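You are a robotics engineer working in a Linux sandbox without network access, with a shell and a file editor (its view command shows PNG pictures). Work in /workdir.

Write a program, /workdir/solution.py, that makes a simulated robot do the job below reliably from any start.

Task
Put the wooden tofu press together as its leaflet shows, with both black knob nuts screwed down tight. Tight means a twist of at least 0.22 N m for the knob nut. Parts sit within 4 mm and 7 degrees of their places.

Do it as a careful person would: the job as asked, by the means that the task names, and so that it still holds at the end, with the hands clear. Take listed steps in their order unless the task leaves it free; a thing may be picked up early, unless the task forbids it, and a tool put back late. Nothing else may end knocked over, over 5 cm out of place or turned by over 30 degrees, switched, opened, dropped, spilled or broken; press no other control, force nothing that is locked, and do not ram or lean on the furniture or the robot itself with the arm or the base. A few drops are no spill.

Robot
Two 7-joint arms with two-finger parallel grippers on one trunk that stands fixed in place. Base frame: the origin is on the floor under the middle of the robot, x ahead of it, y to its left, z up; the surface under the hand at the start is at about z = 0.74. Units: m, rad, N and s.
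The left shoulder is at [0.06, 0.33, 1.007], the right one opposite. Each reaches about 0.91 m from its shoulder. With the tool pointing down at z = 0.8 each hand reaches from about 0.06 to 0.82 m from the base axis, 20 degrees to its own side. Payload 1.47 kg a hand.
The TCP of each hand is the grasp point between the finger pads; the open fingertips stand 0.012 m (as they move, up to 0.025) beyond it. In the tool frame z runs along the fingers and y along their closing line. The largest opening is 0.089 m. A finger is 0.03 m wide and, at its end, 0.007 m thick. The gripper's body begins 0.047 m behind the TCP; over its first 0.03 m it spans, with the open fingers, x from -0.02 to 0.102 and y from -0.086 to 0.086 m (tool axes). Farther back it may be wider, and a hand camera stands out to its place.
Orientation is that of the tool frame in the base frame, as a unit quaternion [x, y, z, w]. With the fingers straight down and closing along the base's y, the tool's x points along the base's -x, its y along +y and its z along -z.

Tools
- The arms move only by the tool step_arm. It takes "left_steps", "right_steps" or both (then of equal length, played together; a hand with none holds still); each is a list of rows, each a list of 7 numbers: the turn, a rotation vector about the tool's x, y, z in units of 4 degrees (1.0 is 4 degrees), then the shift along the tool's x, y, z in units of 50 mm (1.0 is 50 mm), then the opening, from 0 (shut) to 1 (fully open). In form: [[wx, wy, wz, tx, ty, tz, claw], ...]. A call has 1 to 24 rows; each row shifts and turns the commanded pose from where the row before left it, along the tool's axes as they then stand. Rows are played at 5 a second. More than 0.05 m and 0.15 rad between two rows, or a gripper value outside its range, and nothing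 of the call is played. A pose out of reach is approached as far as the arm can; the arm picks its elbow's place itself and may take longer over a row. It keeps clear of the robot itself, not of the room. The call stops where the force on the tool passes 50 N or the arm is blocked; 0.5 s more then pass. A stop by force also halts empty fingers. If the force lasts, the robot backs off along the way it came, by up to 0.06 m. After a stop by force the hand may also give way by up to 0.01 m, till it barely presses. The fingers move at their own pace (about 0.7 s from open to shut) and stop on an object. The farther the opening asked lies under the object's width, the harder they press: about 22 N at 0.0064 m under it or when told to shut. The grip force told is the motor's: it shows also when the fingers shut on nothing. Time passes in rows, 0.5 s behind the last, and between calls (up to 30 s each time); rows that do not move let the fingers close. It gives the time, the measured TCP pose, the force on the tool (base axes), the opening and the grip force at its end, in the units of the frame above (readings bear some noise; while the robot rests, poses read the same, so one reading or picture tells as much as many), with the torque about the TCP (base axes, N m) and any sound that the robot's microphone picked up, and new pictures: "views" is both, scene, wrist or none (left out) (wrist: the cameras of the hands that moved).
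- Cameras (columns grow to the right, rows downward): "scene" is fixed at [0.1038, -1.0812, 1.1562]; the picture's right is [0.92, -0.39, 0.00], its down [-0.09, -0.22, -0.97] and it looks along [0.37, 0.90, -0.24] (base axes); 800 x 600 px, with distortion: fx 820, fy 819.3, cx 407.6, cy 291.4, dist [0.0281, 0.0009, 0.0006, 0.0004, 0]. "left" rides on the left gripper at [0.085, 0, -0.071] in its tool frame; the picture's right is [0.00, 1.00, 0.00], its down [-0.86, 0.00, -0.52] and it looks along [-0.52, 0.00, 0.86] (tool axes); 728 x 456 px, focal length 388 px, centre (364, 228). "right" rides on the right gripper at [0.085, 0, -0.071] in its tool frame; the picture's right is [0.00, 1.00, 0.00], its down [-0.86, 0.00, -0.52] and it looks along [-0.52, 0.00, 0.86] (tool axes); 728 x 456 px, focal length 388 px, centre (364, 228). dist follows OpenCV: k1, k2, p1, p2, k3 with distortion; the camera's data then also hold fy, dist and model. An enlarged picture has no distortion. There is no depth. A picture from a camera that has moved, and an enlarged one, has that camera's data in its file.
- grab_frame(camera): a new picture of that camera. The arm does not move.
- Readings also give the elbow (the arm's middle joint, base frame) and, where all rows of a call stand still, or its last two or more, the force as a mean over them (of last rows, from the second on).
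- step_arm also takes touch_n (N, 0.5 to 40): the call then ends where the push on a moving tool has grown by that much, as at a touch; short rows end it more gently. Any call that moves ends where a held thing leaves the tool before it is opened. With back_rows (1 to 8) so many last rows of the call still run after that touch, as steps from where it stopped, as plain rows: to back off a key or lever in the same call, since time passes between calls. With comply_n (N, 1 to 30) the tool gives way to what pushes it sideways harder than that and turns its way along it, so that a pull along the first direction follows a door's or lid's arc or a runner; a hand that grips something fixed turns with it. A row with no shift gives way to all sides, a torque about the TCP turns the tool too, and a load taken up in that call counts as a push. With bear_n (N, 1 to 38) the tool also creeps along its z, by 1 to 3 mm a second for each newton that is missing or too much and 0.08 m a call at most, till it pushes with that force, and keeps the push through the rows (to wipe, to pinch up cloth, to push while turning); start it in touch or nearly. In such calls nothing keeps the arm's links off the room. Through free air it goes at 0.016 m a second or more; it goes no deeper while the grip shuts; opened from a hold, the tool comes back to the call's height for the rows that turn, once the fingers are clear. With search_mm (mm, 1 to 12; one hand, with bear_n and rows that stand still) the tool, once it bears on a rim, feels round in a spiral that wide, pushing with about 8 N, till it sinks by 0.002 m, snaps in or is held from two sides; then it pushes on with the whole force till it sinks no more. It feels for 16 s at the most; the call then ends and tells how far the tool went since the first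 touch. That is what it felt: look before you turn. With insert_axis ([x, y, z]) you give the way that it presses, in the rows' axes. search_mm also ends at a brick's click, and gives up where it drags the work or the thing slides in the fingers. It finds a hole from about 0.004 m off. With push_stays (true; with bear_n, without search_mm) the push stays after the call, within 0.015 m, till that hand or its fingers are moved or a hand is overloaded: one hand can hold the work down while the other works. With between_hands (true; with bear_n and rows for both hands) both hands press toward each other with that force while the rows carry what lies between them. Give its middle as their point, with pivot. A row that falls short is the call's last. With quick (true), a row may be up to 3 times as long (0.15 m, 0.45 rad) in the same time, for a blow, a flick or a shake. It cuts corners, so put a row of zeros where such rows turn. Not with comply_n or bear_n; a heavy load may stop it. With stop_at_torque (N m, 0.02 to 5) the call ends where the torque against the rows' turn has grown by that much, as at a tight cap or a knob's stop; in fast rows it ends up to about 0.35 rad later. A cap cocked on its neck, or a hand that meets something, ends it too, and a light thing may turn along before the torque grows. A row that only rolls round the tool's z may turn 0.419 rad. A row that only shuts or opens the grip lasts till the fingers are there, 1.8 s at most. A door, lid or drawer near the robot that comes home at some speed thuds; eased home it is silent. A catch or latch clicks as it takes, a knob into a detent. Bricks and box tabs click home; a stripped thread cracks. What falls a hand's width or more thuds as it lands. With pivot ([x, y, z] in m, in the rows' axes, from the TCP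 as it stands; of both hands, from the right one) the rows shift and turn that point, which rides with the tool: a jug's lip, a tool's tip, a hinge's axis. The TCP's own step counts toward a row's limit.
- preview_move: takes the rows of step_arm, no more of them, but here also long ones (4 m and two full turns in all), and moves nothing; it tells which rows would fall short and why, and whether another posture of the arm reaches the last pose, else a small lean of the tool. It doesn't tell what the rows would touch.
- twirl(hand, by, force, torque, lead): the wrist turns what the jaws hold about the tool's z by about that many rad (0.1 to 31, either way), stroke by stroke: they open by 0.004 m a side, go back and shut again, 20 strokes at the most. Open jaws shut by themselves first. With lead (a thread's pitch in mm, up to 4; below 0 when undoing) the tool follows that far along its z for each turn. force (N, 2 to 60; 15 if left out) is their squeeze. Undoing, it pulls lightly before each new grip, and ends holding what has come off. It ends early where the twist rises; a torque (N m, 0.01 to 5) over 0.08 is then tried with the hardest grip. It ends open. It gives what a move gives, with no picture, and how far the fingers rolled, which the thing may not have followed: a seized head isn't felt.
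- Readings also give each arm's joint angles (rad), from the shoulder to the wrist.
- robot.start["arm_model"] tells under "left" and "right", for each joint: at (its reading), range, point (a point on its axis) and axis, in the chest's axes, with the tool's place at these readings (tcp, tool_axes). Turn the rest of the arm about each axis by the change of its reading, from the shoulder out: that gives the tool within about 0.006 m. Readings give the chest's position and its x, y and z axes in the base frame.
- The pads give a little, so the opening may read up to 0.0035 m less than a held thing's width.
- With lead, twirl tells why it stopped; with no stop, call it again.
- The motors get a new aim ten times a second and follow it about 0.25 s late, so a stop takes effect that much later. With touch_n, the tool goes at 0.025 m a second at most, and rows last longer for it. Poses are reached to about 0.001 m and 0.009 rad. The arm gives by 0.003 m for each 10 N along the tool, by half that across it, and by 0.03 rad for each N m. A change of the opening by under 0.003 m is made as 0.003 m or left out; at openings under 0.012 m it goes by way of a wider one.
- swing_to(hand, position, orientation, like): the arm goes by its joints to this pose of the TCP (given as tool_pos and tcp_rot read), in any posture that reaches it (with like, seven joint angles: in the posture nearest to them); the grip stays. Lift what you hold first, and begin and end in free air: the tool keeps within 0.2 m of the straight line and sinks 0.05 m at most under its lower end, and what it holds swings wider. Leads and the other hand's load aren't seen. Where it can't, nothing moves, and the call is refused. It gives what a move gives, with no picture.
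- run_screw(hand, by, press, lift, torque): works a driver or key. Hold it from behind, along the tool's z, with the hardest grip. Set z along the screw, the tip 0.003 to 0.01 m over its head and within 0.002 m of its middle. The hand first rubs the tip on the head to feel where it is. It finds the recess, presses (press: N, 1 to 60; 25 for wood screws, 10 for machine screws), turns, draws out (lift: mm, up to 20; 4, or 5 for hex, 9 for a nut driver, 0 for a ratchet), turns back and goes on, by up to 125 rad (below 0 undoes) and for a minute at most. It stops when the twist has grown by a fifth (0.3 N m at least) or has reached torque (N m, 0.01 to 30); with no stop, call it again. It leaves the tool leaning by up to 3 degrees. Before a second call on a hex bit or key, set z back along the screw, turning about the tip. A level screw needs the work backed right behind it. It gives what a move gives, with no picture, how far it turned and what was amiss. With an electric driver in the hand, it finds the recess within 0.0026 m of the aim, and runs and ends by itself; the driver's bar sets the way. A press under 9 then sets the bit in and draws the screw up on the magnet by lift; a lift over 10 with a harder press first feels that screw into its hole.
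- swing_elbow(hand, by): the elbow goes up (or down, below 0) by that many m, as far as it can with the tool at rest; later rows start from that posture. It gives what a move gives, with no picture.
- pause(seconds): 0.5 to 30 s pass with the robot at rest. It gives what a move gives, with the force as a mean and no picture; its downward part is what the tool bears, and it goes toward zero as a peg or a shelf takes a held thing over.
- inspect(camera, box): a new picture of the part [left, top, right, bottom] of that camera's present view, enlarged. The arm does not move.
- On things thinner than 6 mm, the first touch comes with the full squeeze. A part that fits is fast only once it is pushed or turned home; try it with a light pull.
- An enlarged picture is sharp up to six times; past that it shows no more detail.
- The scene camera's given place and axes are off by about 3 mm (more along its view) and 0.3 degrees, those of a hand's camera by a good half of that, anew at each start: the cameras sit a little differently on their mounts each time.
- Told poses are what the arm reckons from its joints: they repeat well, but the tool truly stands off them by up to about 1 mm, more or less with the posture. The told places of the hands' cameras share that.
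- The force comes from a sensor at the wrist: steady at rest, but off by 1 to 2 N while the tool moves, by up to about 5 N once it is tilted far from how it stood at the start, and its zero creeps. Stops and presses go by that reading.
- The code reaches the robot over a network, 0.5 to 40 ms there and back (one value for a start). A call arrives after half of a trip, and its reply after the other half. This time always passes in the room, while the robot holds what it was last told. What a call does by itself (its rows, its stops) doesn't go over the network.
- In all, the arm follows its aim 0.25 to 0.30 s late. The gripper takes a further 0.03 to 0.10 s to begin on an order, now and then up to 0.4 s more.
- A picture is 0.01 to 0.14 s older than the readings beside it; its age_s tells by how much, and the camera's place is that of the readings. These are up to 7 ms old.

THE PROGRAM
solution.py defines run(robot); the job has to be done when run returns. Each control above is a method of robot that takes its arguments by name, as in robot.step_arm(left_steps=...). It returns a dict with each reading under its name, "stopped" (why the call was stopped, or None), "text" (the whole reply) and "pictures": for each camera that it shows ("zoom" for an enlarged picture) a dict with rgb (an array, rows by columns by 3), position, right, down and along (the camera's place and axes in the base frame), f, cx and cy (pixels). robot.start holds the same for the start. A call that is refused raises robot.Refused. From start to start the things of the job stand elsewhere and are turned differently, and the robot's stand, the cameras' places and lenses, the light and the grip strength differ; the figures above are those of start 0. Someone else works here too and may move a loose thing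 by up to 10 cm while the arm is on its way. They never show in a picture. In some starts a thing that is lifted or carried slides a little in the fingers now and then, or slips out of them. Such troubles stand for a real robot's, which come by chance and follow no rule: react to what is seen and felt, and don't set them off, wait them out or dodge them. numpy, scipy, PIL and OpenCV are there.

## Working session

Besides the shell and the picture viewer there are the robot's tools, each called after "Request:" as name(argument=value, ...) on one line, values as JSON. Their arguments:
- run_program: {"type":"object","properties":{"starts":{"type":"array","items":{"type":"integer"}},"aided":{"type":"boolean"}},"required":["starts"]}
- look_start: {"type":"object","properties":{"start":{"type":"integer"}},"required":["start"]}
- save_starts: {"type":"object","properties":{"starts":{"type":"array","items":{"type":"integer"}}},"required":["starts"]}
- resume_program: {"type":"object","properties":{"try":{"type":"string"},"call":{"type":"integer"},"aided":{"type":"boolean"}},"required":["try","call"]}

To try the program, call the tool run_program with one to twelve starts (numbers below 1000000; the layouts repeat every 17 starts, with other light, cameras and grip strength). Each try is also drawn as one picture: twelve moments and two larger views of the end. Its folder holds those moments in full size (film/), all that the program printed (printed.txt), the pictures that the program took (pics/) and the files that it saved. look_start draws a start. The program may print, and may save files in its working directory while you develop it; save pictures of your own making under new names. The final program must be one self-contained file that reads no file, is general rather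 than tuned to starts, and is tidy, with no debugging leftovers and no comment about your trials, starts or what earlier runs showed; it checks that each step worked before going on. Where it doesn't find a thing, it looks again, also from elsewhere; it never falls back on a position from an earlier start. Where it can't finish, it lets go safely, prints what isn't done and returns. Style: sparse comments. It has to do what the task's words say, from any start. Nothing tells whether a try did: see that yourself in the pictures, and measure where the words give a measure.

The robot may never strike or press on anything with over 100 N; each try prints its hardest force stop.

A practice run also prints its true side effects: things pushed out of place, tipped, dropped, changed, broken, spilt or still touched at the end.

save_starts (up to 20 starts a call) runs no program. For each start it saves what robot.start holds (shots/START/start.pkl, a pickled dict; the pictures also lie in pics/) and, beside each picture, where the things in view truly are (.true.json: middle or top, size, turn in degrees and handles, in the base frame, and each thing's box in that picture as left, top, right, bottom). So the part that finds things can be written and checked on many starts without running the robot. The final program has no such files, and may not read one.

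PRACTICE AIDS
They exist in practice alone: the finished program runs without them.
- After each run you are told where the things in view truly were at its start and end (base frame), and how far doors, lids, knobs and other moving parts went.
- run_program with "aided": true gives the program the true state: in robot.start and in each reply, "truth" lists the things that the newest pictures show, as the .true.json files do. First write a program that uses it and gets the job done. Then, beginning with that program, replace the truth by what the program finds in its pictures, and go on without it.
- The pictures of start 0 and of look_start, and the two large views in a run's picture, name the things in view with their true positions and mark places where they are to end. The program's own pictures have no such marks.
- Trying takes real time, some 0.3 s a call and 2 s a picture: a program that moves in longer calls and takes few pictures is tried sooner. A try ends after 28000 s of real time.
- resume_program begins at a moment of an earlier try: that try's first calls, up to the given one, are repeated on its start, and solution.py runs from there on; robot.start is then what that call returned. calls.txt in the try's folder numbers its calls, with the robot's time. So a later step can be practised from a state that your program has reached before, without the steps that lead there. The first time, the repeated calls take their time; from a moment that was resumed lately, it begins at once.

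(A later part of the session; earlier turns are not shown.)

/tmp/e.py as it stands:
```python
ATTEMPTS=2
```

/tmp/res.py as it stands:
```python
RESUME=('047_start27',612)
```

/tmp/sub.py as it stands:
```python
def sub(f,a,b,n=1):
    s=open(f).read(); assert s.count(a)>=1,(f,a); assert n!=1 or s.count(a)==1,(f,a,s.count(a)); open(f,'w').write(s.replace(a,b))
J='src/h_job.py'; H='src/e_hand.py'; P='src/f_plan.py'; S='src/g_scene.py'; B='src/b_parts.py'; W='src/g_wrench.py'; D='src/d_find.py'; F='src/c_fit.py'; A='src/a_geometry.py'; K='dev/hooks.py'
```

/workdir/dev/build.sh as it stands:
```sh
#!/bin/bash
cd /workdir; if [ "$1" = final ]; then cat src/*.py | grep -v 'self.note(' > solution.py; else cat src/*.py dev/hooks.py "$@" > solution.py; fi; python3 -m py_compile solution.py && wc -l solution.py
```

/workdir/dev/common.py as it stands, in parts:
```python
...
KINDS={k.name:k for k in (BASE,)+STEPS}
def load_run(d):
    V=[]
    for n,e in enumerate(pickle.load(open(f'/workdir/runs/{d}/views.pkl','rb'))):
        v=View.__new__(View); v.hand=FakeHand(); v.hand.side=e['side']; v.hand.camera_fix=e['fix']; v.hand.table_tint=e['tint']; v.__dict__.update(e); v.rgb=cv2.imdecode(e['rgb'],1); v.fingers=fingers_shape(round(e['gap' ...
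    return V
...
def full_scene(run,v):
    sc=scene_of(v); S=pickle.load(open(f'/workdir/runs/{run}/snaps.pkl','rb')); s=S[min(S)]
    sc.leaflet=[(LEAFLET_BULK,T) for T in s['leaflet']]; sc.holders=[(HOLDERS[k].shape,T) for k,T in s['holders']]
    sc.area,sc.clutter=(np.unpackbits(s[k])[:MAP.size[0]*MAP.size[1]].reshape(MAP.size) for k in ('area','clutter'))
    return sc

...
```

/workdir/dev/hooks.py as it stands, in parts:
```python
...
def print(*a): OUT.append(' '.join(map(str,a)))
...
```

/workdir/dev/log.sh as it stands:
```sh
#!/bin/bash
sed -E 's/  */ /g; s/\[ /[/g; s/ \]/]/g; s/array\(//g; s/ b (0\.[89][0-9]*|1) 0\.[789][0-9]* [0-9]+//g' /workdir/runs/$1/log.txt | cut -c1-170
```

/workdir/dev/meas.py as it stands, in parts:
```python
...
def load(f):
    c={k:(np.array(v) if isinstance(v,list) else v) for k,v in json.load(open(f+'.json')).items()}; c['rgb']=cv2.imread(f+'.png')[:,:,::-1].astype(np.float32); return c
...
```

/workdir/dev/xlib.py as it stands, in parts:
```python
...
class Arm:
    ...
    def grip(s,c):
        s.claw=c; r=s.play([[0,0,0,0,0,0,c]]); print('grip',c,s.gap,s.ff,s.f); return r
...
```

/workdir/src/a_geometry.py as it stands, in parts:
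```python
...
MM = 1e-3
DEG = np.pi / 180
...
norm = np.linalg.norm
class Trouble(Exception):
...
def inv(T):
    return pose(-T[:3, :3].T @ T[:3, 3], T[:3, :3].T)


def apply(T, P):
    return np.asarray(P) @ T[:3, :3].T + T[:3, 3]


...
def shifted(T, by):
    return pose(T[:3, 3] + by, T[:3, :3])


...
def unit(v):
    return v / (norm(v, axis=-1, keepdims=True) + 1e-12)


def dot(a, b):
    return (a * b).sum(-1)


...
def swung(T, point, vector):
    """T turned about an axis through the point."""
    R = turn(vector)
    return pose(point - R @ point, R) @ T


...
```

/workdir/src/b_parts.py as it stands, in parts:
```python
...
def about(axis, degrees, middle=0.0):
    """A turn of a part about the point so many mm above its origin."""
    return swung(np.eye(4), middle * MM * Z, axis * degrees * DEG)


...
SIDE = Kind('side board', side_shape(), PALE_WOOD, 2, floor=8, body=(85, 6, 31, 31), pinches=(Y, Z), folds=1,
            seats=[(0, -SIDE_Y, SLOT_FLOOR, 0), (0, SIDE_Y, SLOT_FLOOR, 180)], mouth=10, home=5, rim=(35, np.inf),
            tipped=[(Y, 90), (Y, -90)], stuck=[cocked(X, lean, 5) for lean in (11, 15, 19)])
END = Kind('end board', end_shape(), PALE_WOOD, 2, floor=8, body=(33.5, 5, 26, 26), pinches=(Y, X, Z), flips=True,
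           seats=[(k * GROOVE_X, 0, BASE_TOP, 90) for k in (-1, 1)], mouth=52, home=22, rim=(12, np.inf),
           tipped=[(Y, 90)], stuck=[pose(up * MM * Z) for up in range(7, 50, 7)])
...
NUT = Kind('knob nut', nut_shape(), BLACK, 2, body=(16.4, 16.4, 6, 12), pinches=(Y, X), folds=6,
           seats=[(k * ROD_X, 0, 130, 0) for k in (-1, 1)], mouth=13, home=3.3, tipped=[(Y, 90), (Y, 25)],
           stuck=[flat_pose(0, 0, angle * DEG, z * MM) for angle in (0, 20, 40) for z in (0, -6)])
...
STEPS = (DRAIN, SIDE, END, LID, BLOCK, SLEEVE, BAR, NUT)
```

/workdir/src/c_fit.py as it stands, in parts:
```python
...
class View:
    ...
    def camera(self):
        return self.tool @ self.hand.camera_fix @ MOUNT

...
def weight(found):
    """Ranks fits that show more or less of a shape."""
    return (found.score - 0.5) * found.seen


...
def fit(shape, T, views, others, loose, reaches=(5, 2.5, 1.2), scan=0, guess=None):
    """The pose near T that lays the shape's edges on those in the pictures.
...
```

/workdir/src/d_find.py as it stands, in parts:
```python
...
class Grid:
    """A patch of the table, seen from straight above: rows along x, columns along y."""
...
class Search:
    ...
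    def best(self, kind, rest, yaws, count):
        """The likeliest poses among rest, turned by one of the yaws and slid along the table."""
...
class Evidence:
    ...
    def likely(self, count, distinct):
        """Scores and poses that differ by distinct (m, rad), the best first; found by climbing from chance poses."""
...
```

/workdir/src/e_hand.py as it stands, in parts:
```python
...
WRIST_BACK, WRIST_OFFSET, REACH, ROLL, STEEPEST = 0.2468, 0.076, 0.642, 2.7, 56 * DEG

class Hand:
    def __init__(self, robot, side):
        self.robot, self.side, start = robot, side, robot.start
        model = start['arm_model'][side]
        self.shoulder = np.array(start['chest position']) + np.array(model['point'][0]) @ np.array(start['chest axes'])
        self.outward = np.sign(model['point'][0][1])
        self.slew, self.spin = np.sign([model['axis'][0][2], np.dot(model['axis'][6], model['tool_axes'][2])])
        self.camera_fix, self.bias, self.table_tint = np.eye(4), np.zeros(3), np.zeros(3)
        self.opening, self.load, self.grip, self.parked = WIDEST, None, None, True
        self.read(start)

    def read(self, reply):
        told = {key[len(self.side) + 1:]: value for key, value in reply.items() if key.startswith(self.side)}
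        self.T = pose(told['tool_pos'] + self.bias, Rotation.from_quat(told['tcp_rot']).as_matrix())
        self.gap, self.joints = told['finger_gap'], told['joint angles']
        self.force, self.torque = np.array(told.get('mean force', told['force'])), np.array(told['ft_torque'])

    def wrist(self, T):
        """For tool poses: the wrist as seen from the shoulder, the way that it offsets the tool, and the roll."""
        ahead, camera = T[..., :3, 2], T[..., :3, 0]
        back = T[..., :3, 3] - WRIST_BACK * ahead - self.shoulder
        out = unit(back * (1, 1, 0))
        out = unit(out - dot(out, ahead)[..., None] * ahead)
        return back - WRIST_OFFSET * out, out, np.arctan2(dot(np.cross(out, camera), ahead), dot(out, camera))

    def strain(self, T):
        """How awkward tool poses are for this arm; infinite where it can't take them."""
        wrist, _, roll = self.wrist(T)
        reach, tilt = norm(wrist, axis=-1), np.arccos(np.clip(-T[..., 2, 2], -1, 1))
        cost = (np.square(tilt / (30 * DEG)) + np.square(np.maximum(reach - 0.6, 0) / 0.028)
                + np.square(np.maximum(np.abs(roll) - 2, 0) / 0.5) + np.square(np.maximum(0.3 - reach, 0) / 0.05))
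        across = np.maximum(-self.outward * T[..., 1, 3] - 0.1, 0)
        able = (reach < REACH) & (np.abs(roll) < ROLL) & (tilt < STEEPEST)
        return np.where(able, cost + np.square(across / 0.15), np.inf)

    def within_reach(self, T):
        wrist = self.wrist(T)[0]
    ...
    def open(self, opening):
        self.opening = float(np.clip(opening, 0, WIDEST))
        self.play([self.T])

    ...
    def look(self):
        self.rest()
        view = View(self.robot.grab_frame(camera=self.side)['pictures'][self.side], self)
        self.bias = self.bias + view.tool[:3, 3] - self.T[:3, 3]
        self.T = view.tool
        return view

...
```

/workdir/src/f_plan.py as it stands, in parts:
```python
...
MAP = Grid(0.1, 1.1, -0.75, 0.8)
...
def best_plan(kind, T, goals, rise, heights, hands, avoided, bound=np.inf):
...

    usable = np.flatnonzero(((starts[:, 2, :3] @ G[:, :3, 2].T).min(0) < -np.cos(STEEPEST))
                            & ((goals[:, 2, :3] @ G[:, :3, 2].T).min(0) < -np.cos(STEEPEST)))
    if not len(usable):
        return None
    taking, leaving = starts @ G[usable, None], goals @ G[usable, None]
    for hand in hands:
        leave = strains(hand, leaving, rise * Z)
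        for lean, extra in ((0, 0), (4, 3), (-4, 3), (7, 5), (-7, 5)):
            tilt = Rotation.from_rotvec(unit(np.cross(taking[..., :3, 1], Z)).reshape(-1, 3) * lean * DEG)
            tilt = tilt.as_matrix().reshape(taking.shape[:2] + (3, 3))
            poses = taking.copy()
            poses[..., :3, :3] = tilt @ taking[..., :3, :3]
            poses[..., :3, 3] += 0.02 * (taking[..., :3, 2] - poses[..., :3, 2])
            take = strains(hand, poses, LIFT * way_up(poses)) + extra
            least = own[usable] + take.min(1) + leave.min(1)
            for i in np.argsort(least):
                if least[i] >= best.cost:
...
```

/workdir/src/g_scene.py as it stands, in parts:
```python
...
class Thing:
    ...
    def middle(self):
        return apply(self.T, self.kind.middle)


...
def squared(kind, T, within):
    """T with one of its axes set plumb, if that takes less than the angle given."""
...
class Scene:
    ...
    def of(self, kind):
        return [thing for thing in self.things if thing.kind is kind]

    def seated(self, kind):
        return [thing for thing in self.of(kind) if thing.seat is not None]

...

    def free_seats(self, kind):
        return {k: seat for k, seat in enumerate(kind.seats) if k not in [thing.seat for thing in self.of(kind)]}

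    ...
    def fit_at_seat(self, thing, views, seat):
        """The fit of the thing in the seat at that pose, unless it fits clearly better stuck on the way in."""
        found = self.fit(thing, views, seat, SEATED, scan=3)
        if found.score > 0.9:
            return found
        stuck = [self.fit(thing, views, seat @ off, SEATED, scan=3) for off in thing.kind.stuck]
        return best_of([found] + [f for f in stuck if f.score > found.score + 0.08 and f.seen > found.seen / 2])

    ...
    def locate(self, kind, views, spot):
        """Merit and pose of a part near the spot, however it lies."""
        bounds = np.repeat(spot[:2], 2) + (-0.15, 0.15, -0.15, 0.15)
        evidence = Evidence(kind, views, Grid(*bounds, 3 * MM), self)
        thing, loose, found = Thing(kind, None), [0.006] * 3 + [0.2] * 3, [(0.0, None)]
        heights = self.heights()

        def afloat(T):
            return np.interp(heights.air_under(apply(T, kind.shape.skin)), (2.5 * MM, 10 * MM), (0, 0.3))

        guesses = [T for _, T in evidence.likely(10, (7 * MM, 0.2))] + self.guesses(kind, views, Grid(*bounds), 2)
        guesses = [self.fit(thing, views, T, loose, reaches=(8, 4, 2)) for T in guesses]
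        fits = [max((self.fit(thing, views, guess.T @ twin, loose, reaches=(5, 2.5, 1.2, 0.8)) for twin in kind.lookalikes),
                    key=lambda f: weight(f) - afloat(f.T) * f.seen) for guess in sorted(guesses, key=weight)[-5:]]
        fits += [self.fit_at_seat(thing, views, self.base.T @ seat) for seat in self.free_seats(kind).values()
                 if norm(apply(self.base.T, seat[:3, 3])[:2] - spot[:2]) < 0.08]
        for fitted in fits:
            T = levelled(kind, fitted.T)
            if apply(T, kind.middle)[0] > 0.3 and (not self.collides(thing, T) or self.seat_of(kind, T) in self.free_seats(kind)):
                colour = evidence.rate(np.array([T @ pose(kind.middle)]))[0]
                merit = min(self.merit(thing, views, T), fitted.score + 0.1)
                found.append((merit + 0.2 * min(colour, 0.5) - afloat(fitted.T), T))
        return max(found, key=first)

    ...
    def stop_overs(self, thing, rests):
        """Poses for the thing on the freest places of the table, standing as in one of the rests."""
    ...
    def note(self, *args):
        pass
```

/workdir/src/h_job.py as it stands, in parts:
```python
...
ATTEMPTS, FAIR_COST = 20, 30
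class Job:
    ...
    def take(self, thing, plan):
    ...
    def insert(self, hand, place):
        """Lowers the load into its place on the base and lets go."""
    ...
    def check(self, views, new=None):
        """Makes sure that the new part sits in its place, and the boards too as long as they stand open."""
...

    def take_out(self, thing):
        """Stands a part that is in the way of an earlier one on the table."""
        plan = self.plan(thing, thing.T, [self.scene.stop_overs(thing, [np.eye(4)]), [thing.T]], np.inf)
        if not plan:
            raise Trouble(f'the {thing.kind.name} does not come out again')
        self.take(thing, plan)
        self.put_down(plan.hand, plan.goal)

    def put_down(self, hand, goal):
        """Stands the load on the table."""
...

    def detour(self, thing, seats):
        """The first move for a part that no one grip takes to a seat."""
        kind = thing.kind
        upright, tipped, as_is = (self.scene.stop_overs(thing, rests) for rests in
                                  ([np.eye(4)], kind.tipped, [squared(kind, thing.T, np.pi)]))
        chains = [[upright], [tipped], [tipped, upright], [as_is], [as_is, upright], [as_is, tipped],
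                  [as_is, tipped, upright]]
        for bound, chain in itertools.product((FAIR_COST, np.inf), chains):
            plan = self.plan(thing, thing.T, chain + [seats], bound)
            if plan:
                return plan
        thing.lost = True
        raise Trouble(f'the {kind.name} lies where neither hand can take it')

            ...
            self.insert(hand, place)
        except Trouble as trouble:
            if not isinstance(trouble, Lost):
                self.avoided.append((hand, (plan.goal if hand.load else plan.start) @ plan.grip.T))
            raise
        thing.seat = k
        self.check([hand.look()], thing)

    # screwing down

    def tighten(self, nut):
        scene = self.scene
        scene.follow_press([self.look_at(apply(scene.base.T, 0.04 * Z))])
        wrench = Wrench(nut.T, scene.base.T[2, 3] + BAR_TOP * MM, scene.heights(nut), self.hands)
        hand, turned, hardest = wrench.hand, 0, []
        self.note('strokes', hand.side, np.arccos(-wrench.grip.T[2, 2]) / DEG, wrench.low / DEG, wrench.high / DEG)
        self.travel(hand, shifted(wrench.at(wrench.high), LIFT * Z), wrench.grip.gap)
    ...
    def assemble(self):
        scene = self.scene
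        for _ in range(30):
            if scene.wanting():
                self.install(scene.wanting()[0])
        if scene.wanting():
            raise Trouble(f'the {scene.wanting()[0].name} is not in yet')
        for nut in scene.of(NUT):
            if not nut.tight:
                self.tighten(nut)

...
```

```bash
cd /workdir; rm -rf old/src_v5; cp -r src old/src_v5; python3 - <<'E'
exec(open('/tmp/sub.py').read())
sub(S,'''    def free_seats(self, kind):''','''    def strays(self):
        """Parts that lie on the base but not in their seats."""
        return [thing for kind in STEPS for thing in self.of(kind) if thing.seat is None
                and np.less(np.abs(apply(inv(self.base.T), thing.middle)[:2]), (0.125, 0.06)).all()]

    def seat_poses(self, kind, k):
        twins = [about(Z, angle) for angle in range(0, 360, 15)] if kind is NUT else kind.twins
        return [self.base.T @ kind.seats[k] @ twin for twin in twins]

    def free_seats(self, kind):''')
sub(J,'''    def take_out(self, thing):
        """Stands a part that is in the way of an earlier one on the table."""
        plan = self.plan(thing, thing.T, [self.scene.stop_overs(thing, [np.eye(4)]), [thing.T]], np.inf)
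        if not plan:
            raise Trouble(f'the {thing.kind.name} does not come out again')
        self.take(thing, plan)
        self.put_down(plan.hand, plan.goal)

''','')
s=open(J).read()
a=s.index('    def detour(self'); b=s.index('    # screwing down')
s=s[:a]+'''    def detour(self, thing):
        """The first move of a part that goes to its seat by way of the table."""
        scene, kind = self.scene, thing.kind
        seats = [T for k in scene.free_seats(kind) or [thing.seat] for T in scene.seat_poses(kind, k)]
        upright, tipped, as_is = (scene.stop_overs(thing, rests) for rests in
                                  ([np.eye(4)], kind.tipped, [squared(kind, thing.T, np.pi)]))
        chains = [[upright], [tipped], [tipped, upright], [as_is], [as_is, upright], [as_is, tipped],
                  [as_is, tipped, upright]]
        tries = itertools.product((FAIR_COST, np.inf), chains)
        return next(filter(None, (self.plan(thing, thing.T, chain + [seats], bound) for bound, chain in tries)), None)

    def set_aside(self, thing):
        """Stands a part on the table. If it stays boxed in by the press, the part that went in last instead."""
        scene, plan = self.scene, self.detour(thing)
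        built = [other for kind in STEPS for other in scene.seated(kind)]
        seen_before = any(other.found and norm(other.middle - thing.middle) < 0.015 for other in self.lost)
        if not plan and seen_before and built and thing in scene.strays():
            thing, plan = built[-1], self.detour(built[-1])
        self.note('plan', thing, 'aside', plan)
        if not plan:
            thing.lost = True
            raise Trouble(f'the {thing.kind.name} lies where neither hand can take it')
        self.move(thing, plan, lambda: self.put_down(plan.hand, plan.goal))

    def move(self, thing, plan, leave):
        """Takes the part and leaves it in the given way. A grip that fails is avoided from then on."""
        try:
            self.take(thing, plan)
            leave()
        except Trouble as trouble:
            if not isinstance(trouble, Lost):
                self.avoided.append((plan.hand, (plan.goal if plan.hand.load else plan.start) @ plan.grip.T))
            raise

    def install(self, kind):
        """Puts one part of that kind in, or makes a move that has to come before that."""
        scene, strays = self.scene, self.scene.strays()
        in_the_way = [thing for thing in strays if thing.kind is not kind] + scene.seated(END) * (kind is SIDE)
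        if in_the_way:
            return self.set_aside(max(in_the_way, key=lambda thing: thing.middle[2]))
        plans = {(thing, k): self.plan(thing, thing.T, [scene.seat_poses(kind, k)], FAIR_COST)
                 for thing in scene.of(kind) if thing.seat is None for k in scene.free_seats(kind)}
        if not plans:
            raise Trouble(f'one {kind.name} is missing')
        costs = {pair: plan.cost if plan else FAIR_COST for pair, plan in plans.items()}
        totals = {(thing, k): sum(costs[other, j] for other, j in costs if (other is thing) == (j == k))
                  for thing, k in costs}
        thing, k = min(costs, key=lambda pair: (pair[0] not in strays, not pair[0].found, totals[pair], costs[pair]))
        plan = plans[thing, k]
        if not plan:
            return self.set_aside(thing)
        self.note('plan', thing, k, plan)
        place = inv(scene.base.T) @ plan.goal
        self.move(thing, plan, lambda: self.insert(plan.hand, place))
        thing.seat = k
        self.check([plan.hand.look()], thing)

'''+s[b:]
open(J,'w').write(s)
sub(J,'''        seats = [T for k in scene.free_seats(kind) or [thing.seat] for T in scene.seat_poses(kind, k)]
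''','''        free = scene.free_seats(kind) if thing.seat is None else [thing.seat]
        seats = [T for k in free for T in scene.seat_poses(kind, k)]
''')
sub(J,'for _ in range(30):','for _ in range(40):')
sub(P,'''        for lean, extra in ((0, 0), (4, 3), (-4, 3), (7, 5), (-7, 5)):
''','''        for lean, extra in ((0, 0), (4, 3), (-4, 3), (7, 5), (-7, 5), (10, 12), (-10, 12)):
            if extra >= best.cost:
                break
''')
sub(H,'''        across = np.maximum(-self.outward * T[..., 1, 3] - 0.1, 0)
        able = (reach < REACH) & (np.abs(roll) < ROLL) & (tilt < STEEPEST)
        return np.where(able, cost + np.square(across / 0.15), np.inf)
''','''        across = np.maximum(-self.outward * T[..., 1, 3] - 0.1, 0)
        straight = np.maximum(0.15 - wrist_bend(wrist, T[..., :3, 2]), 0)
        able = (reach < REACH) & (np.abs(roll) < ROLL) & (tilt < STEEPEST)
        return np.where(able, cost + np.square(across / 0.15) + np.square(straight / 0.1), np.inf)
''')
sub(H,'''

class Hand:''','''UPPER_ARM, FOREARM, ELBOW_OFFSET = 0.2975, 0.3507, 13.6 * DEG


def wrist_bend(wrist, ahead):
    """The angle between forearm and tool with the elbow on top. Through zero, the wrist flips."""
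    reach, out = norm(wrist, axis=-1), unit(wrist * (1, 1, 0))
    inner = np.arccos(np.clip((reach ** 2 + FOREARM ** 2 - UPPER_ARM ** 2) / (2 * reach * FOREARM), -1, 1))
    return np.arcsin(wrist[..., 2] / reach) - inner - ELBOW_OFFSET - np.arctan2(ahead[..., 2], dot(ahead, out))


class Hand:''')
E
dev/build.sh; cat /tmp/d.py; cat dev/res.sh; cat dev/common.py | head -60
```

```text
2277 solution.py
_run3=run
def run(robot):
    g=np.random.default_rng(int(abs(robot.start['left_tool_pos'][0]*1e4+robot.start['right_tool_pos'][1]*1e7)))
    parts=[k.name for k in STEPS for _ in range(k.count)]
    for k in STEPS: DROPS[k.name]=[None]*k.count
    for i in g.choice(len(parts),3,replace=False):
        DROPS[parts[i]][i-parts.index(parts[i])]=(float(g.uniform(.03,.42)),int(g.choice([0,0,-15,15])))
    _run3(robot)
#!/bin/bash
cd /workdir; r=$1; n=$2; shift 2; echo "RESUME=('$r',$n)" > /tmp/res.py; dev/build.sh /tmp/res.py "$@"
import glob, pickle, json, sys, time
exec(''.join(open(f).read() for f in sorted(glob.glob('/workdir/src/*.py'))))
np.set_printoptions(precision=2,suppress=True,linewidth=220)
class FakeHand:
    def __init__(s): s.gap=0.0887; s.camera_fix=np.eye(4)
def draw(view,shape,T,others=(),im=None,col=(255,0,0)):
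    im=view.rgb.copy() if im is None else im
    p,_=visible_edges(view,shape,T,others)
    for u in view.project(apply(T,p))[0]: cv2.circle(im,(int(u[0]*16),int(u[1]*16)),16,col,-1,cv2.LINE_AA,4)
    return im
def montage(ims,cols,f,w=728):
    ims=[cv2.resize(i,(w,int(w*456/728)),interpolation=cv2.INTER_AREA) for i in ims]
    while len(ims)%cols: ims.append(np.zeros_like(ims[0]))
    cv2.imwrite(f,np.vstack([np.hstack(ims[i:i+cols]) for i in range(0,len(ims),cols)])[:,:,::-1])
def six_of(T): return np.r_[T[:3,3]*1e3,turn_vector(T[:3,:3])/DEG]
def load_views(f):
    H={'left':FakeHand(),'right':FakeHand()}; V=[]
    for name,side,d,gap,q in pickle.load(open(f,'rb')):
        v=View.__new__(View); v.hand=H[side]; v.hand.side=side; v.__dict__.update(d); v.fingers=fingers_shape(round(gap,3)); v.blurs={}; v.name=name; V.append(v)
    return H,V
KINDS={k.name:k for k in (BASE,)+STEPS}
def load_run(d):
    V=[]
    for n,e in enumerate(pickle.load(open(f'/workdir/runs/{d}/views.pkl','rb'))):
        v=View.__new__(View); v.hand=FakeHand(); v.hand.side=e['side']; v.hand.camera_fix=e['fix']; v.hand.table_tint=e['tint']; v.__dict__.update(e); v.rgb=cv2.imdecode(e['rgb'],1); v.fingers=fingers_shape(round(e['gap'],3)); v.blurs={}; v.n=n; V.append(v)
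    return V
def scene_of(v):
    sc=Scene()
    for name,T,seat in v.things:
        t=Thing(KINDS[name],T); t.seat=seat; sc.things.append(t)
    if sc.things: sc.base=sc.of(BASE)[0]
    return sc
def overlay(v,scale=1,items=None):
    im=cv2.resize(v.rgb,None,fx=scale,fy=scale,interpolation=cv2.INTER_CUBIC)
    items=items if items is not None else [(KINDS[n].shape,T) for n,T,_ in v.things]
    for i,(sh,T) in enumerate(items):
        p,_=visible_edges(v,sh,T,[o for j,o in enumerate(items) if j!=i])
        for u in (v.project(apply(T,p))[0]+.5)*scale-.5: cv2.circle(im,(int(u[0]*16),int(u[1]*16)),16,[(255,0,0),(0,255,0),(0,128,255),(255,0,255)][i%4],-1,cv2.LINE_AA,4)
    cv2.putText(im,f'v{v.n} {v.hand.side}',(5,20),0,.7,(255,255,0),2)
    return im

def full_scene(run,v):
    sc=scene_of(v); S=pickle.load(open(f'/workdir/runs/{run}/snaps.pkl','rb')); s=S[min(S)]
    sc.leaflet=[(LEAFLET_BULK,T) for T in s['leaflet']]; sc.holders=[(HOLDERS[k].shape,T) for k,T in s['holders']]
    sc.area,sc.clutter=(np.unpackbits(s[k])[:MAP.size[0]*MAP.size[1]].reshape(MAP.size) for k in ('area','clutter'))
    return sc

MAPS={}
def mapped(run,V,n):
    if run not in MAPS:
        k=min(v.n for v in V if len(v.things)==13); k=k or 99; H={s:[v for v in V if v.side==s][-1].hand for s in ('left','right')}
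        for v in V[:k]: v.hand=H[v.side]
        sc=full_scene(run,V[k]); sc.holders=[]; sc.note=print; sc.find_holders(V[:k]); sc.area[:]=0; sc.map_table(V[:k]); MAPS[run]=sc
    sc=full_scene(run,V[n]); sc.bare,sc.holders,sc.clutter=MAPS[run].bare,MAPS[run].holders,MAPS[run].clutter; return sc
```

```bash
cd /workdir; python3 - <<'E'
exec(open('dev/common.py').read())
for f in sorted(glob.glob('shots/*/start.pkl'))[:3]:
    class R: start=pickle.load(open(f,'rb'))
    for side in ('left','right'):
        h=Hand(R,side); print(round(float(wrist_bend(h.wrist(h.T)[0],h.T[:3,2])),2),h.joints[5],h.joints[2])
E
dev/log.sh 057_start44 | grep -n '^@\|^Trouble\|^PLAN' | sed -n 7,20p | cut -c1-100
```

```text
1.32 1.333 -0.248
1.22 1.323 -0.86
1.29 1.302 0.045
1.44 1.663 -0.897
1.33 1.353 -0.281
1.26 1.349 -0.855
21:@199
22:PLAN end board [637.76 317.78 774.] 0 left cost 4.1 tilt 25 lean 0 tip [0. 0. 39.]
24:Trouble: INJECTED end board at [643. 183. 864.] b 0.74 0.86 596 h 0.78 h 0.7
30:Trouble: the side board does not sit in its place b 0.76 0.79 1231
36:@370
37:PLAN side board [696.08 192.48 784.88] 1 left cost 1.1 tilt 15 lean 0 tip [-14. 0. 38.]
41:@400
42:Trouble: the end board lies where neither hand can take it b 0.79 0.83 862 h 0.89 h 0.78
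46:@471
47:PLAN end board [651.19 416.49 774.] 0 left cost 4.1 tilt 25 lean 0 tip [0. 0. 13.]
53:Trouble: the end board does not sit in its place
58:@575
59:PLAN end board [630.85 148.51 804.66] 0 left cost 5.6 tilt 24 lean 0 tip [0. 0. 39.]
64:Trouble: the end board does not sit in its place b 0.79 0.81 1193 h 0.87 h 0.81
```

```bash
cd /workdir; echo "ATTEMPTS=8
Job.tighten=lambda s,n: None" > /tmp/e.py; dev/res.sh 057_start44 370 /tmp/e.py
```

```text
2280 solution.py
```

Request:
resume_program(try="057_start44", call=370)

```text
start 44: the program ran to its end; ended at 2004 s after 766 calls; force stops 0; side effects: none; picture: runs/058_start44/film.png
truly, at the start (base frame, m): tofu press base middle [0.696, 0.151, 0.811], turned 2.0 degrees; ribbed drain board middle [0.535, 0.366, 0.749], turned 2.0 degrees; grooved side board middle [0.691, 0.361, 0.779], turned -98.0 degrees; end board middle [0.637, 0.318, 0.774], turned -98.0 degrees; grooved side board middle [0.739, 0.355, 0.779], turned -98.0 degrees; end board middle [0.651, 0.417, 0.774], turned -98.0 degrees; pressing lid middle [0.562, -0.16, 0.767], turned 117.0 degrees; round pressing block middle [0.63, -0.038, 0.753], turned -3.0 degrees; stop sleeve middle [0.753, -0.133, 0.79], turned 97.0 degrees; stop sleeve middle [0.761, -0.197, 0.79], turned 97.0 degrees; cross bar middle [0.5, 0.192, 0.749], turned -81.0 degrees; knob nut middle [0.667, -0.186, 0.749], turned 29.0 degrees; knob nut middle [0.809, -0.064, 0.749], turned 115.0 degrees; baked mooncake middle [0.577, -0.345, 0.761], turned -100.0 degrees; green drying rack middle [0.691, 0.361, 0.751], turned -98.0 degrees; cooling board middle [0.622, -0.345, 0.745], turned -90.0 degrees
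truly, at the end (base frame, m): tofu press base middle [0.696, 0.151, 0.811], turned 2.0 degrees; ribbed drain board middle [0.696, 0.151, 0.768], turned 2.0 degrees; grooved side board middle [0.695, 0.187, 0.785], turned 2.0 degrees; end board middle [0.641, 0.147, 0.782], turned 2.0 degrees; grooved side board middle [0.697, 0.115, 0.785], turned -178.0 degrees; end board middle [0.63, 0.149, 0.81], turned -88.0 degrees; pressing lid middle [0.562, -0.16, 0.767], turned 117.0 degrees; round pressing block middle [0.63, -0.038, 0.753], turned -3.0 degrees; stop sleeve middle [0.753, -0.133, 0.79], turned 97.0 degrees; stop sleeve middle [0.761, -0.197, 0.79], turned 97.0 degrees; cross bar middle [0.5, 0.192, 0.749], turned -81.0 degrees; knob nut middle [0.667, -0.186, 0.749], turned 29.0 degrees; knob nut middle [0.809, -0.064, 0.749], turned 115.0 degrees; red gift box left front ear middle [0.501, -0.507, 0.741], turned to -0.0 degrees (shut 90.0, open 0.0); red gift box front wall middle [0.501, -0.62, 0.741], turned to 0.0 degrees (shut 90.0, open 0.0); silver divider middle [0.617, 0.635, 0.784], turned -90.0 degrees
truly, parts that move: red gift box left front ear turns from 90 (shut) to 0 (open) degrees: -0 at the start, -0 to -0 on the way, -0 at the end; red gift box front wall turns from 90 (shut) to 0 (open) degrees: 0 at the start, 0 to 0 on the way, 0 at the end; red gift box left inner wall turns from 90 (shut) to 0 (open) degrees: 0 at the start, 0 to 0 on the way, 0 at the end; red gift box left outer wall turns from 90 (shut) to 0 (open) degrees: -0 at the start, -0 to -0 on the way, -0 at the end
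Trouble: the end board lies where neither hand can take it
Trouble: the end board does not sit in its place
Trouble: the end board does not sit in its place
Trouble: one end board is missing
Trouble: one end board is missing
Trouble: the end board does not sit in its place
Trouble: the end board does not sit in its place
Trouble: the end board does not sit in its place
Not done: 2 end board to put in, 1 lid to put in, 1 pressing block to put in, 2 sleeve to
```

```bash
cd /workdir; dev/log.sh 058_start44 | grep -v '^ v[0-9]\|elbow' | cut -c1-130 | head -30; cat dev/show.py; python3 dev/show.py 058_start44 12 13 14 15
```

```text
@372
PLAN end board [637.84 148.25 784.12] aside None
Trouble: the end board lies where neither hand can take it b 0.78 0.85 988 h 0.89 h 0.77
 spots end board (0.4, 638.0, 148.0, 760.0)
 located v6 end board 0.51 ([638., 149., 793.]), [0.28, 0.88, 0.37]))
 located v8 end board 0.45 ([620., 149., 797.]), [0.98, -0.17, -0.07])) b 0.79 0.8 399
 IN side0 v9 0.84 n346 [-0. 0.5 2.1] [-0.3 0.1 -0.1]
@443
PLAN side board [696.08 192.48 784.88] 1 left cost 1.1 tilt 15 lean 0 tip [-14. 0. 38.]
 refined v10 side board 0.94 [0.67 0.24 0.06] gap 0.0121 F28.2 side 0.84 [-1. 1.3 -1.]
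 IN side1 v13 0.98 n131 [-0.1 0.1 1.5] [0.1 -0.2 -0.2]
@473
PLAN end board [651.19 416.49 774.] 0 left cost 4.1 tilt 25 lean 0 tip [0. 0. 13.]
 refined v14 end board 0.91 [-0.68 -0.89 -0.79] gap 0.0101 F27.7 side 0.82 [0.2 4.1 -1.4]
 IN end 0 v17 0.86 n171 [-0.5 0.7 20.7] [0. 0.2 -0.4] b 0.68 0.82 728
Trouble: the end board does not sit in its place
 refined v24 sleeve 0.75 [0.1 -1.56 0.]
 doubt sleeve 0.7 h 0.79 h 0.69
 spots end board (0.4, 638.0, 148.0, 760.0)
 located v27 end board 0.21 ([717., 220., 907.]), [0.33, 0.93, -0.18])) b 0.74 0.79 465
 IN side0 v28 0.93 n348 [-0.4 -0.9 1.] [-2.4 0.9 0.1]
@574
PLAN end board [631.06 148.79 809.27] 0 left cost 5.6 tilt 25 lean 0 tip [0. 0. 13.]
 refined v29 end board 0.81 [-1.21 -1.15 0.1] gap 0.0101 F28.1 side 0.84 [-0.4 3.9 -1.7]
 IN end 0 v34 0.64 n415 [-0.3 0.8 14.7] [0. 1.1 -0.6]
Trouble: the end board does not sit in its place b 0.74 0.8 1211 h 0.86 h 0.78
 spots end board (0.4, 638.0, 148.0, 760.0) (0.4, 630.0, 149.0, 760.0)
 located v41 end board 0.68 ([631., 150., 810.]), [0., -0., 1.]))
 located v43 end board 0.66 ([631., 149., 810.]), [0., -0., 1.])) b 0.79 0.8 471
exec(open('/workdir/dev/common.py').read())
V=load_run(sys.argv[1]); ims=[overlay(V[int(n.rstrip('r'))],items=[] if n.endswith('r') else None) for n in sys.argv[2:]]
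montage(ims,2 if len(ims)<=4 else 3,'/workdir/dev/m.png',728 if len(ims)<=4 else 600)
```

View /workdir/dev/m.png

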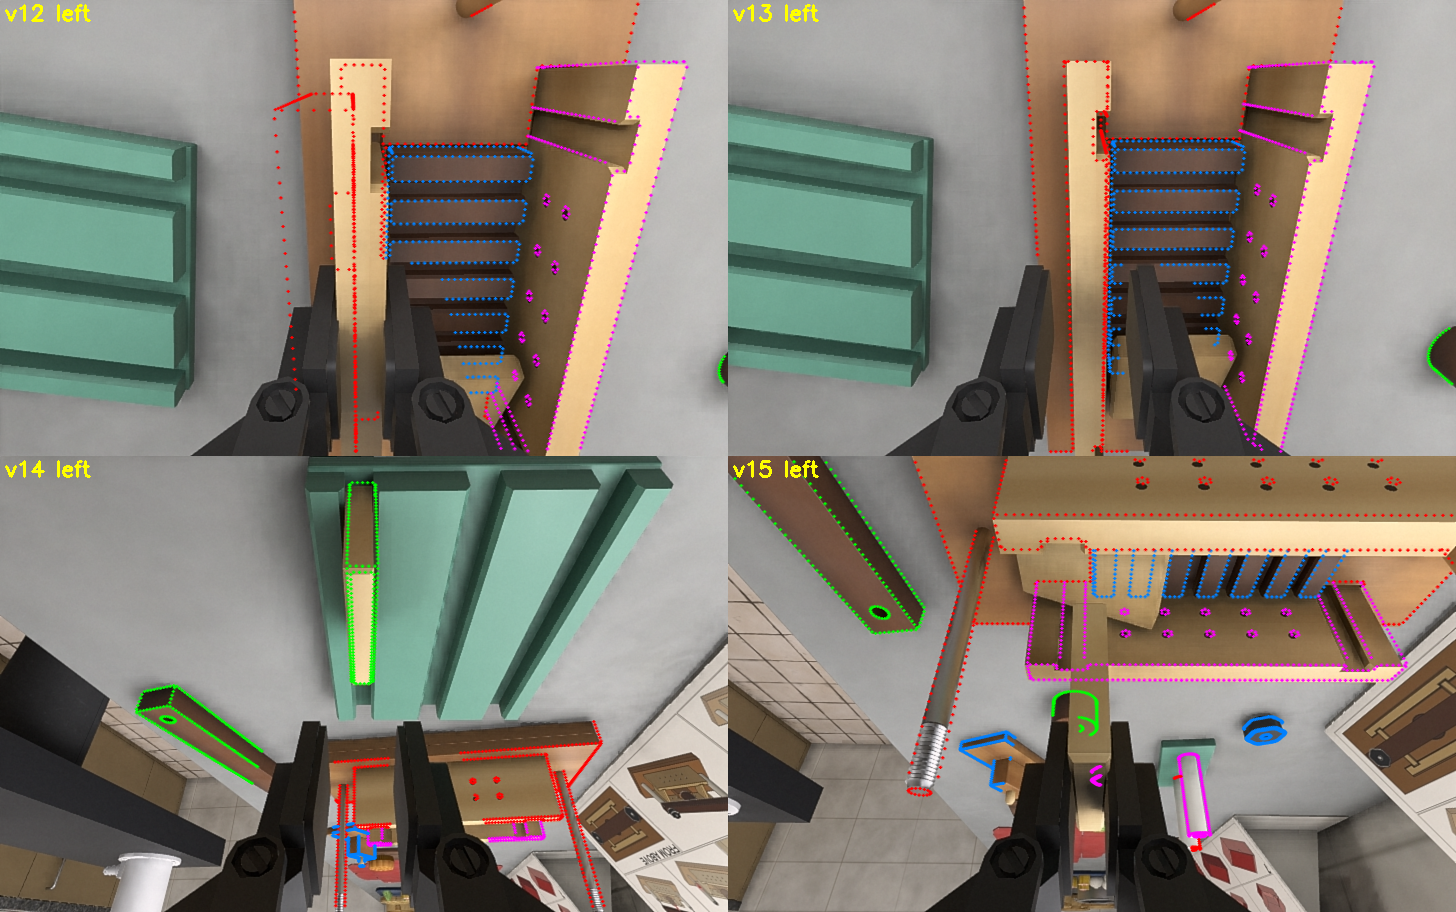

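```bash
cd /workdir; cat dev/loc.py; python3 dev/show.py 058_start44 4r 5r 6r 7r 8r 9
```

```text
exec(open('/workdir/dev/common.py').read())
# usage: loc.py RUN kind:first-last[:o]...
run=sys.argv[1]; V=load_run(run); ims=[]
for a in sys.argv[2:]:
    k,r=a.split(':')[:2]; kind=[x for x in STEPS if k in x.name][0]; i,j=map(int,r.split('-')); views=V[i:j+1]; sc=mapped(run,V,j); t0=time.time()
    if a.endswith(':o'):
        if a.count(':')>2 or len(sc.of(kind))==kind.count: sc.things=[t for t in sc.things if t.kind is not kind or t.seat is not None]
        print(a,[(round(float(s),2),(p*1e3).round().tolist()) for s,p in sc.spots(kind,views)],round(time.time()-t0)); continue
    v=views[0]; spot=apply(v.camera,.24*unit(np.array([0,-.15,1])))
    m,T=sc.locate(kind,views,spot); print(a,round(m,2),(apply(T,kind.middle)*1e3).round(1),T[2,:3].round(2),round(time.time()-t0))
    ims.append(overlay(views[0],items=[(kind.shape,T)]))
if ims: montage(ims,3,'/workdir/dev/m.png',600)
```

View /workdir/dev/m.png

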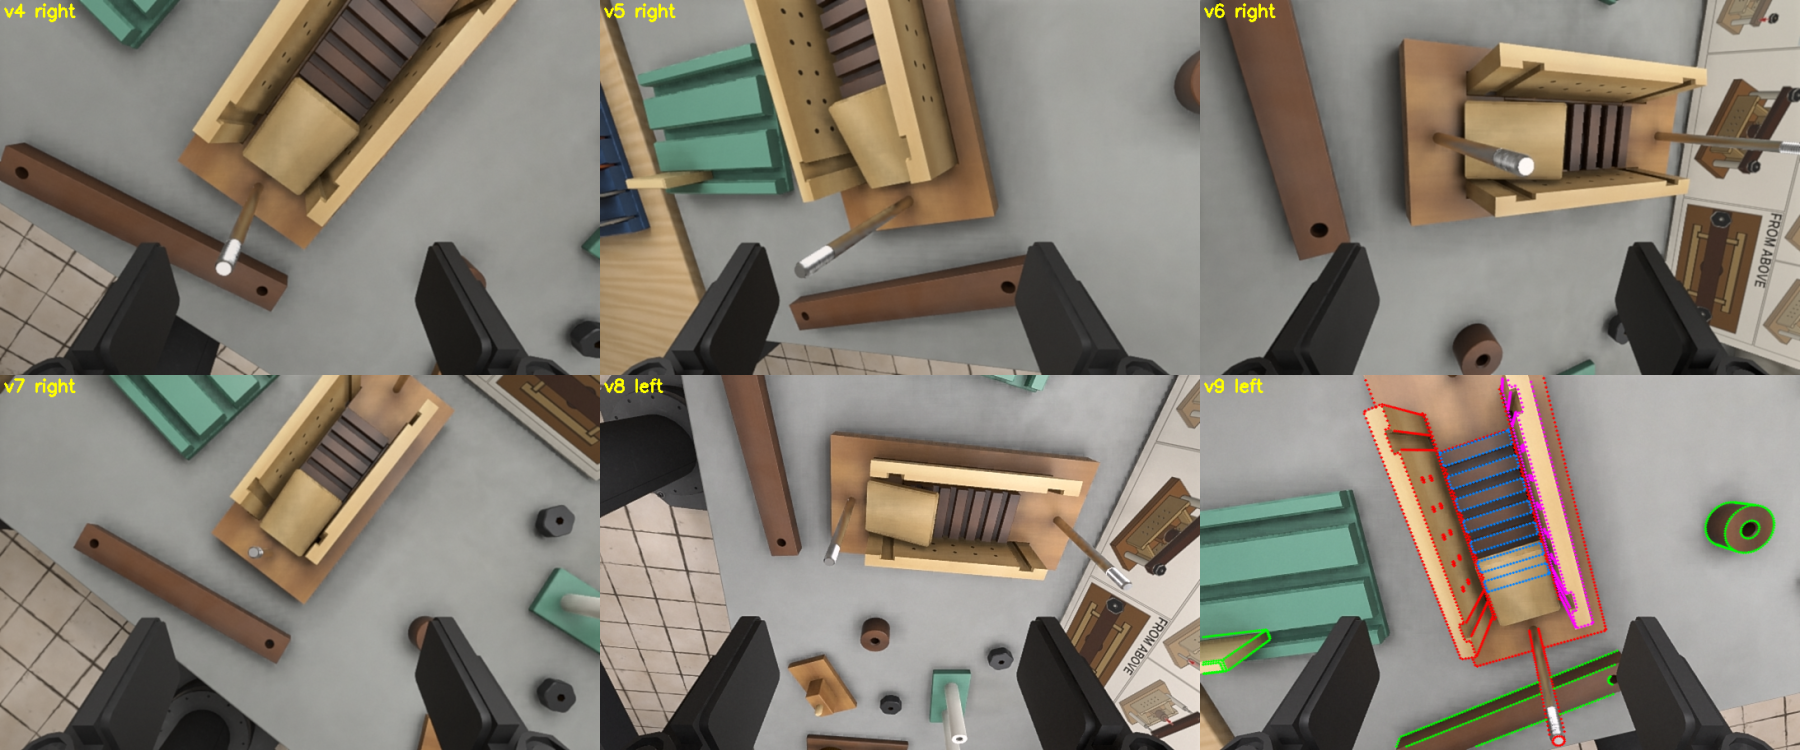

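```bash
cd /workdir; cat > dev/locall.py <<'E'
exec(open('/workdir/dev/common.py').read())
import re, multiprocessing as mp
cv2.setNumThreads(1)
Scene.note=lambda *a:None
def cases(run,lo,hi):
    out=[]; prev=None
    for l in open(f'/workdir/runs/{run}/log.txt'):
        m=re.match(r'\s+located v(\d+) ([a-z ]+) (\d\.\d+)',l)
        if m:
            n=int(m[1]); five=prev==n-2; prev=n
            if lo<=float(m[3])<=hi: out.append((run,m[2],n-(4 if five else 2),n,float(m[3])))
    return out
def work(cs):
    run=cs[0][0]; V=load_run(run); res=[]
    for _,k,i,j,old in cs:
        kind=KINDS[k]; views=V[i:j+1]; sc=full_scene(run,V[j]); S=pickle.load(open(f'/workdir/runs/{run}/snaps.pkl','rb')); s=S[min(S)]
        sc.bare=np.unpackbits(s.get('bare',s['area']))[:MAP.size[0]*MAP.size[1]].reshape(MAP.size)
        v=views[-1] if j-i==4 else views[0]; c=[apply(v.camera,d*unit(np.array([0,-.15,1]))) for d in (.24,.3)]
        w=views[-2]; e=w.camera[:3,3]; r=w.camera[:3,:3]@unit(np.array([0,-.15,1])); spot=min(c,key=lambda p:norm(np.cross(p-e,r)))
        t0=time.time(); m,T=sc.locate(kind,views,spot)
        res.append(((run,k,i,j),old,m,T,time.time()-t0))
    return res
if __name__=='__main__':
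    runs=[r.split('/')[-1] for p in sys.argv[2:] for r in sorted(glob.glob('/workdir/runs/'+p))]
    cs=[cases(r,.3,.85)[:6] for r in runs]; cs=[c for c in cs if c]
    with mp.Pool(min(8,mp.cpu_count())) as p: R=sum(p.map(work,cs,1),[])
    pickle.dump(R,open(sys.argv[1],'wb')); print(len(R),'cases; mean s',np.mean([r[4] for r in R]))
E
nproc; export OMP_NUM_THREADS=1 OPENBLAS_NUM_THREADS=1; time python3 dev/locall.py /tmp/l0.pkl '04[478]_*' '05*'
```

```text
2
45 cases; mean s 2.8111966715918646
real	1m12.724s
user	2m17.108s
sys	0m2.904s
```

```bash
cd /workdir; python3 - <<'E'
exec(open('/tmp/sub.py').read())
sub(S,'''        guesses = [T for _, T in evidence.likely(10, (7 * MM, 0.2))] + self.guesses(kind, views, Grid(*bounds), 2)
        guesses = [self.fit(thing, views, T, loose, reaches=(8, 4, 2)) for T in guesses]
        fits = [max((self.fit(thing, views, guess.T @ twin, loose, reaches=(5, 2.5, 1.2, 0.8)) for twin in kind.lookalikes),
                    key=lambda f: weight(f) - afloat(f.T) * f.seen) for guess in sorted(guesses, key=weight)[-5:]]
''','''        def worth(fitted):
            return weight(fitted) - afloat(fitted.T) * fitted.seen

        def polished(T):
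            return max((self.fit(thing, views, T @ twin, loose, reaches=(5, 2.5, 1.2, 0.8)) for twin in kind.lookalikes),
                       key=worth)

        guesses = [T for _, T in evidence.likely(10, (7 * MM, 0.2))] + self.guesses(kind, views, Grid(*bounds), 2)
        guesses = [self.fit(thing, views, T, loose, reaches=(8, 4, 2)) for T in guesses]
        fits = [polished(guess.T) for guess in sorted(guesses, key=weight)[-5:]]
        for k, jolt in enumerate(np.random.default_rng(0).normal(size=(60, 6)) * np.repeat((6 * MM, 0.25), 3)):
            T = shifted(swung(fits[k % 5].T, apply(fits[k % 5].T, kind.middle), jolt[3:]), jolt[:3])
            jolted = self.fit(thing, views, T, loose, reaches=(8, 4, 2, 1.2, 0.8))
            if worth(jolted) > worth(fits[k % 5]):
                fits.append(fits[k % 5])
                fits[k % 5] = polished(jolted.T)
''')
E
export OMP_NUM_THREADS=1 OPENBLAS_NUM_THREADS=1; time python3 dev/locall.py /tmp/l1.pkl '04[478]_*' '05*'
cat > /tmp/cmp.py <<'E'
exec(open('/workdir/dev/common.py').read())
A,B=(pickle.load(open(f,'rb')) for f in sys.argv[1:3])
for a,b in zip(A,B):
    k=KINDS[a[0][1]]
    if abs(a[2]-b[2])>.015: print(*a[0],f'{a[1]:.2f} {a[2]:.2f} -> {b[2]:.2f}',*[x for T in (a[3],b[3]) if T is not None for x in ((apply(T,k.middle)*1e3).round(),T[2,:3].round(1))])
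E
python3 /tmp/cmp.py /tmp/l0.pkl /tmp/l1.pkl
```

```text
45 cases; mean s 7.823667187160916
047_start23 knob nut 94 98 0.51 0.42 -> 0.51 [616. 423. 756.] [ 0.7  0.7 -0.2] [613. 410. 765.] [-0.5  0.9  0.2]
047_start23 knob nut 102 104 0.37 0.34 -> 0.42 [821.  45. 756.] [ 0.7  0.7 -0. ] [836.  46. 763.] [ 0.6 -0.3 -0.7]
047_start23 knob nut 110 114 0.50 0.73 -> 0.78 [675. 219. 876.] [ 0. -0.  1.] [675. 219. 876.] [-0.  0.  1.]
048_start21 knob nut 81 85 0.84 0.82 -> 0.85 [553.  98. 752.] [-0.  0.  1.] [553.  98. 752.] [0. 0. 1.]
048_start40 sleeve 73 75 0.37 0.32 -> 0.38 [426. 179. 771.] [0.8 0.  0.6] [432. 189. 750.] [ 1. -0.  0.]
057_start41 knob nut 139 141 0.40 0.38 -> 0.41 [ 861. -185.  766.] [ 0.9  0.3 -0.2] [ 851. -182.  765.] [ 0.7  0.7 -0.2]
057_start44 end board 30 32 0.48 0.41 -> 0.47 [747. 222. 774.] [-0.9 -0.5  0.1] [751. 216. 775.] [0.1 0.6 0.7]
057_start44 end board 43 47 0.72 0.63 -> 0.84 [634. 148. 786.] [ 0.6 -0.8 -0. ] [640. 148. 779.] [ 0.4 -0.9  0. ]
057_start44 end board 57 59 0.64 0.61 -> 0.68 [641. 147. 789.] [ 0.4 -0.9  0.3] [639. 148. 783.] [-0.1  1.   0. ]
057_start44 end board 57 61 0.42 0.60 -> 0.79 [639. 148. 789.] [-0.3  1.  -0.1] [640. 148. 779.] [-0.4  0.9  0. ]
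057_start46 end board 35 37 0.43 0.47 -> 0.96 [583. 211. 769.] [-0.7 -0.7  0.2] [586. 206. 759.] [-0.4 -0.9  0.2]
058_start44 end board 4 6 0.51 0.53 -> 0.62 [638. 150. 791.] [0.3 0.9 0.4] [639. 149. 787.] [0.3 0.9 0.2]
058_start44 end board 4 8 0.45 0.43 -> 0.60 [623. 149. 797.] [-1.  -0.1  0.1] [639. 149. 788.] [0.3 0.9 0.2]
real	3m13.493s
user	5m59.729s
sys	0m3.306s
```

```bash
cd /workdir; python3 - <<'E'
exec(open('/tmp/sub.py').read())
s=open(S).read(); a=s.index('        for k, jolt in enumerate('); b=s.index('        fits += [self.fit_at_seat(thing, views, self.base.T @ seat)')
s=s[:a]+'''        chance = np.random.default_rng(0)
        for among in np.repeat((5, 3, 2, 1), 25):
            start = sorted(fits, key=worth)[-1 - chance.integers(among)]
            if max(fits, key=worth).score > 0.88:
                break
            jolt = chance.normal(size=6) * np.repeat((6 * MM, 0.25), 3)
            T = shifted(swung(start.T, apply(start.T, kind.middle), jolt[3:]), jolt[:3])
            jolted = self.fit(thing, views, T, loose, reaches=(8, 4, 2, 1.2, 0.8)[chance.integers(3):])
            if worth(jolted) > worth(start):
                fits.append(polished(jolted.T))
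'''+s[b:]
open(S,'w').write(s)
E
export OMP_NUM_THREADS=1 OPENBLAS_NUM_THREADS=1; time python3 dev/locall.py /tmp/l2.pkl '04[478]_*' '05*'; python3 /tmp/cmp.py /tmp/l0.pkl /tmp/l2.pkl
```

```text
45 cases; mean s 8.570629956987169
047_start23 knob nut 102 104 0.37 0.34 -> 0.43 [821.  45. 756.] [ 0.7  0.7 -0. ] [837.  44. 755.] [-0.1 -0.7 -0.7]
057_start35 lid 82 84 0.34 0.29 -> 0.36 [520. -32. 774.] [ 0.2 -1.  -0.2] [519. -18. 767.] [ 0.5  0.  -0.9]
057_start35 knob nut 156 158 0.39 0.35 -> 0.41 [677. -31. 906.] [ 0.2  0.4 -0.9] [664. -20. 912.] [-0.1  0.4 -0.9]
057_start35 knob nut 210 214 0.41 0.41 -> 0.51 [564. -81. 765.] [-0.3  1.  -0. ] [ 679. -166.  758.] [0.9 0.1 0.5]
057_start44 end board 57 61 0.42 0.60 -> 0.70 [639. 148. 789.] [-0.3  1.  -0.1] [641. 148. 789.] [-0.3  1.   0. ]
057_start46 end board 35 37 0.43 0.47 -> 0.49 [583. 211. 769.] [-0.7 -0.7  0.2] [580. 218. 777.] [-0.9 -0.4  0.3]
real	3m34.343s
user	6m32.805s
sys	0m2.399s
```

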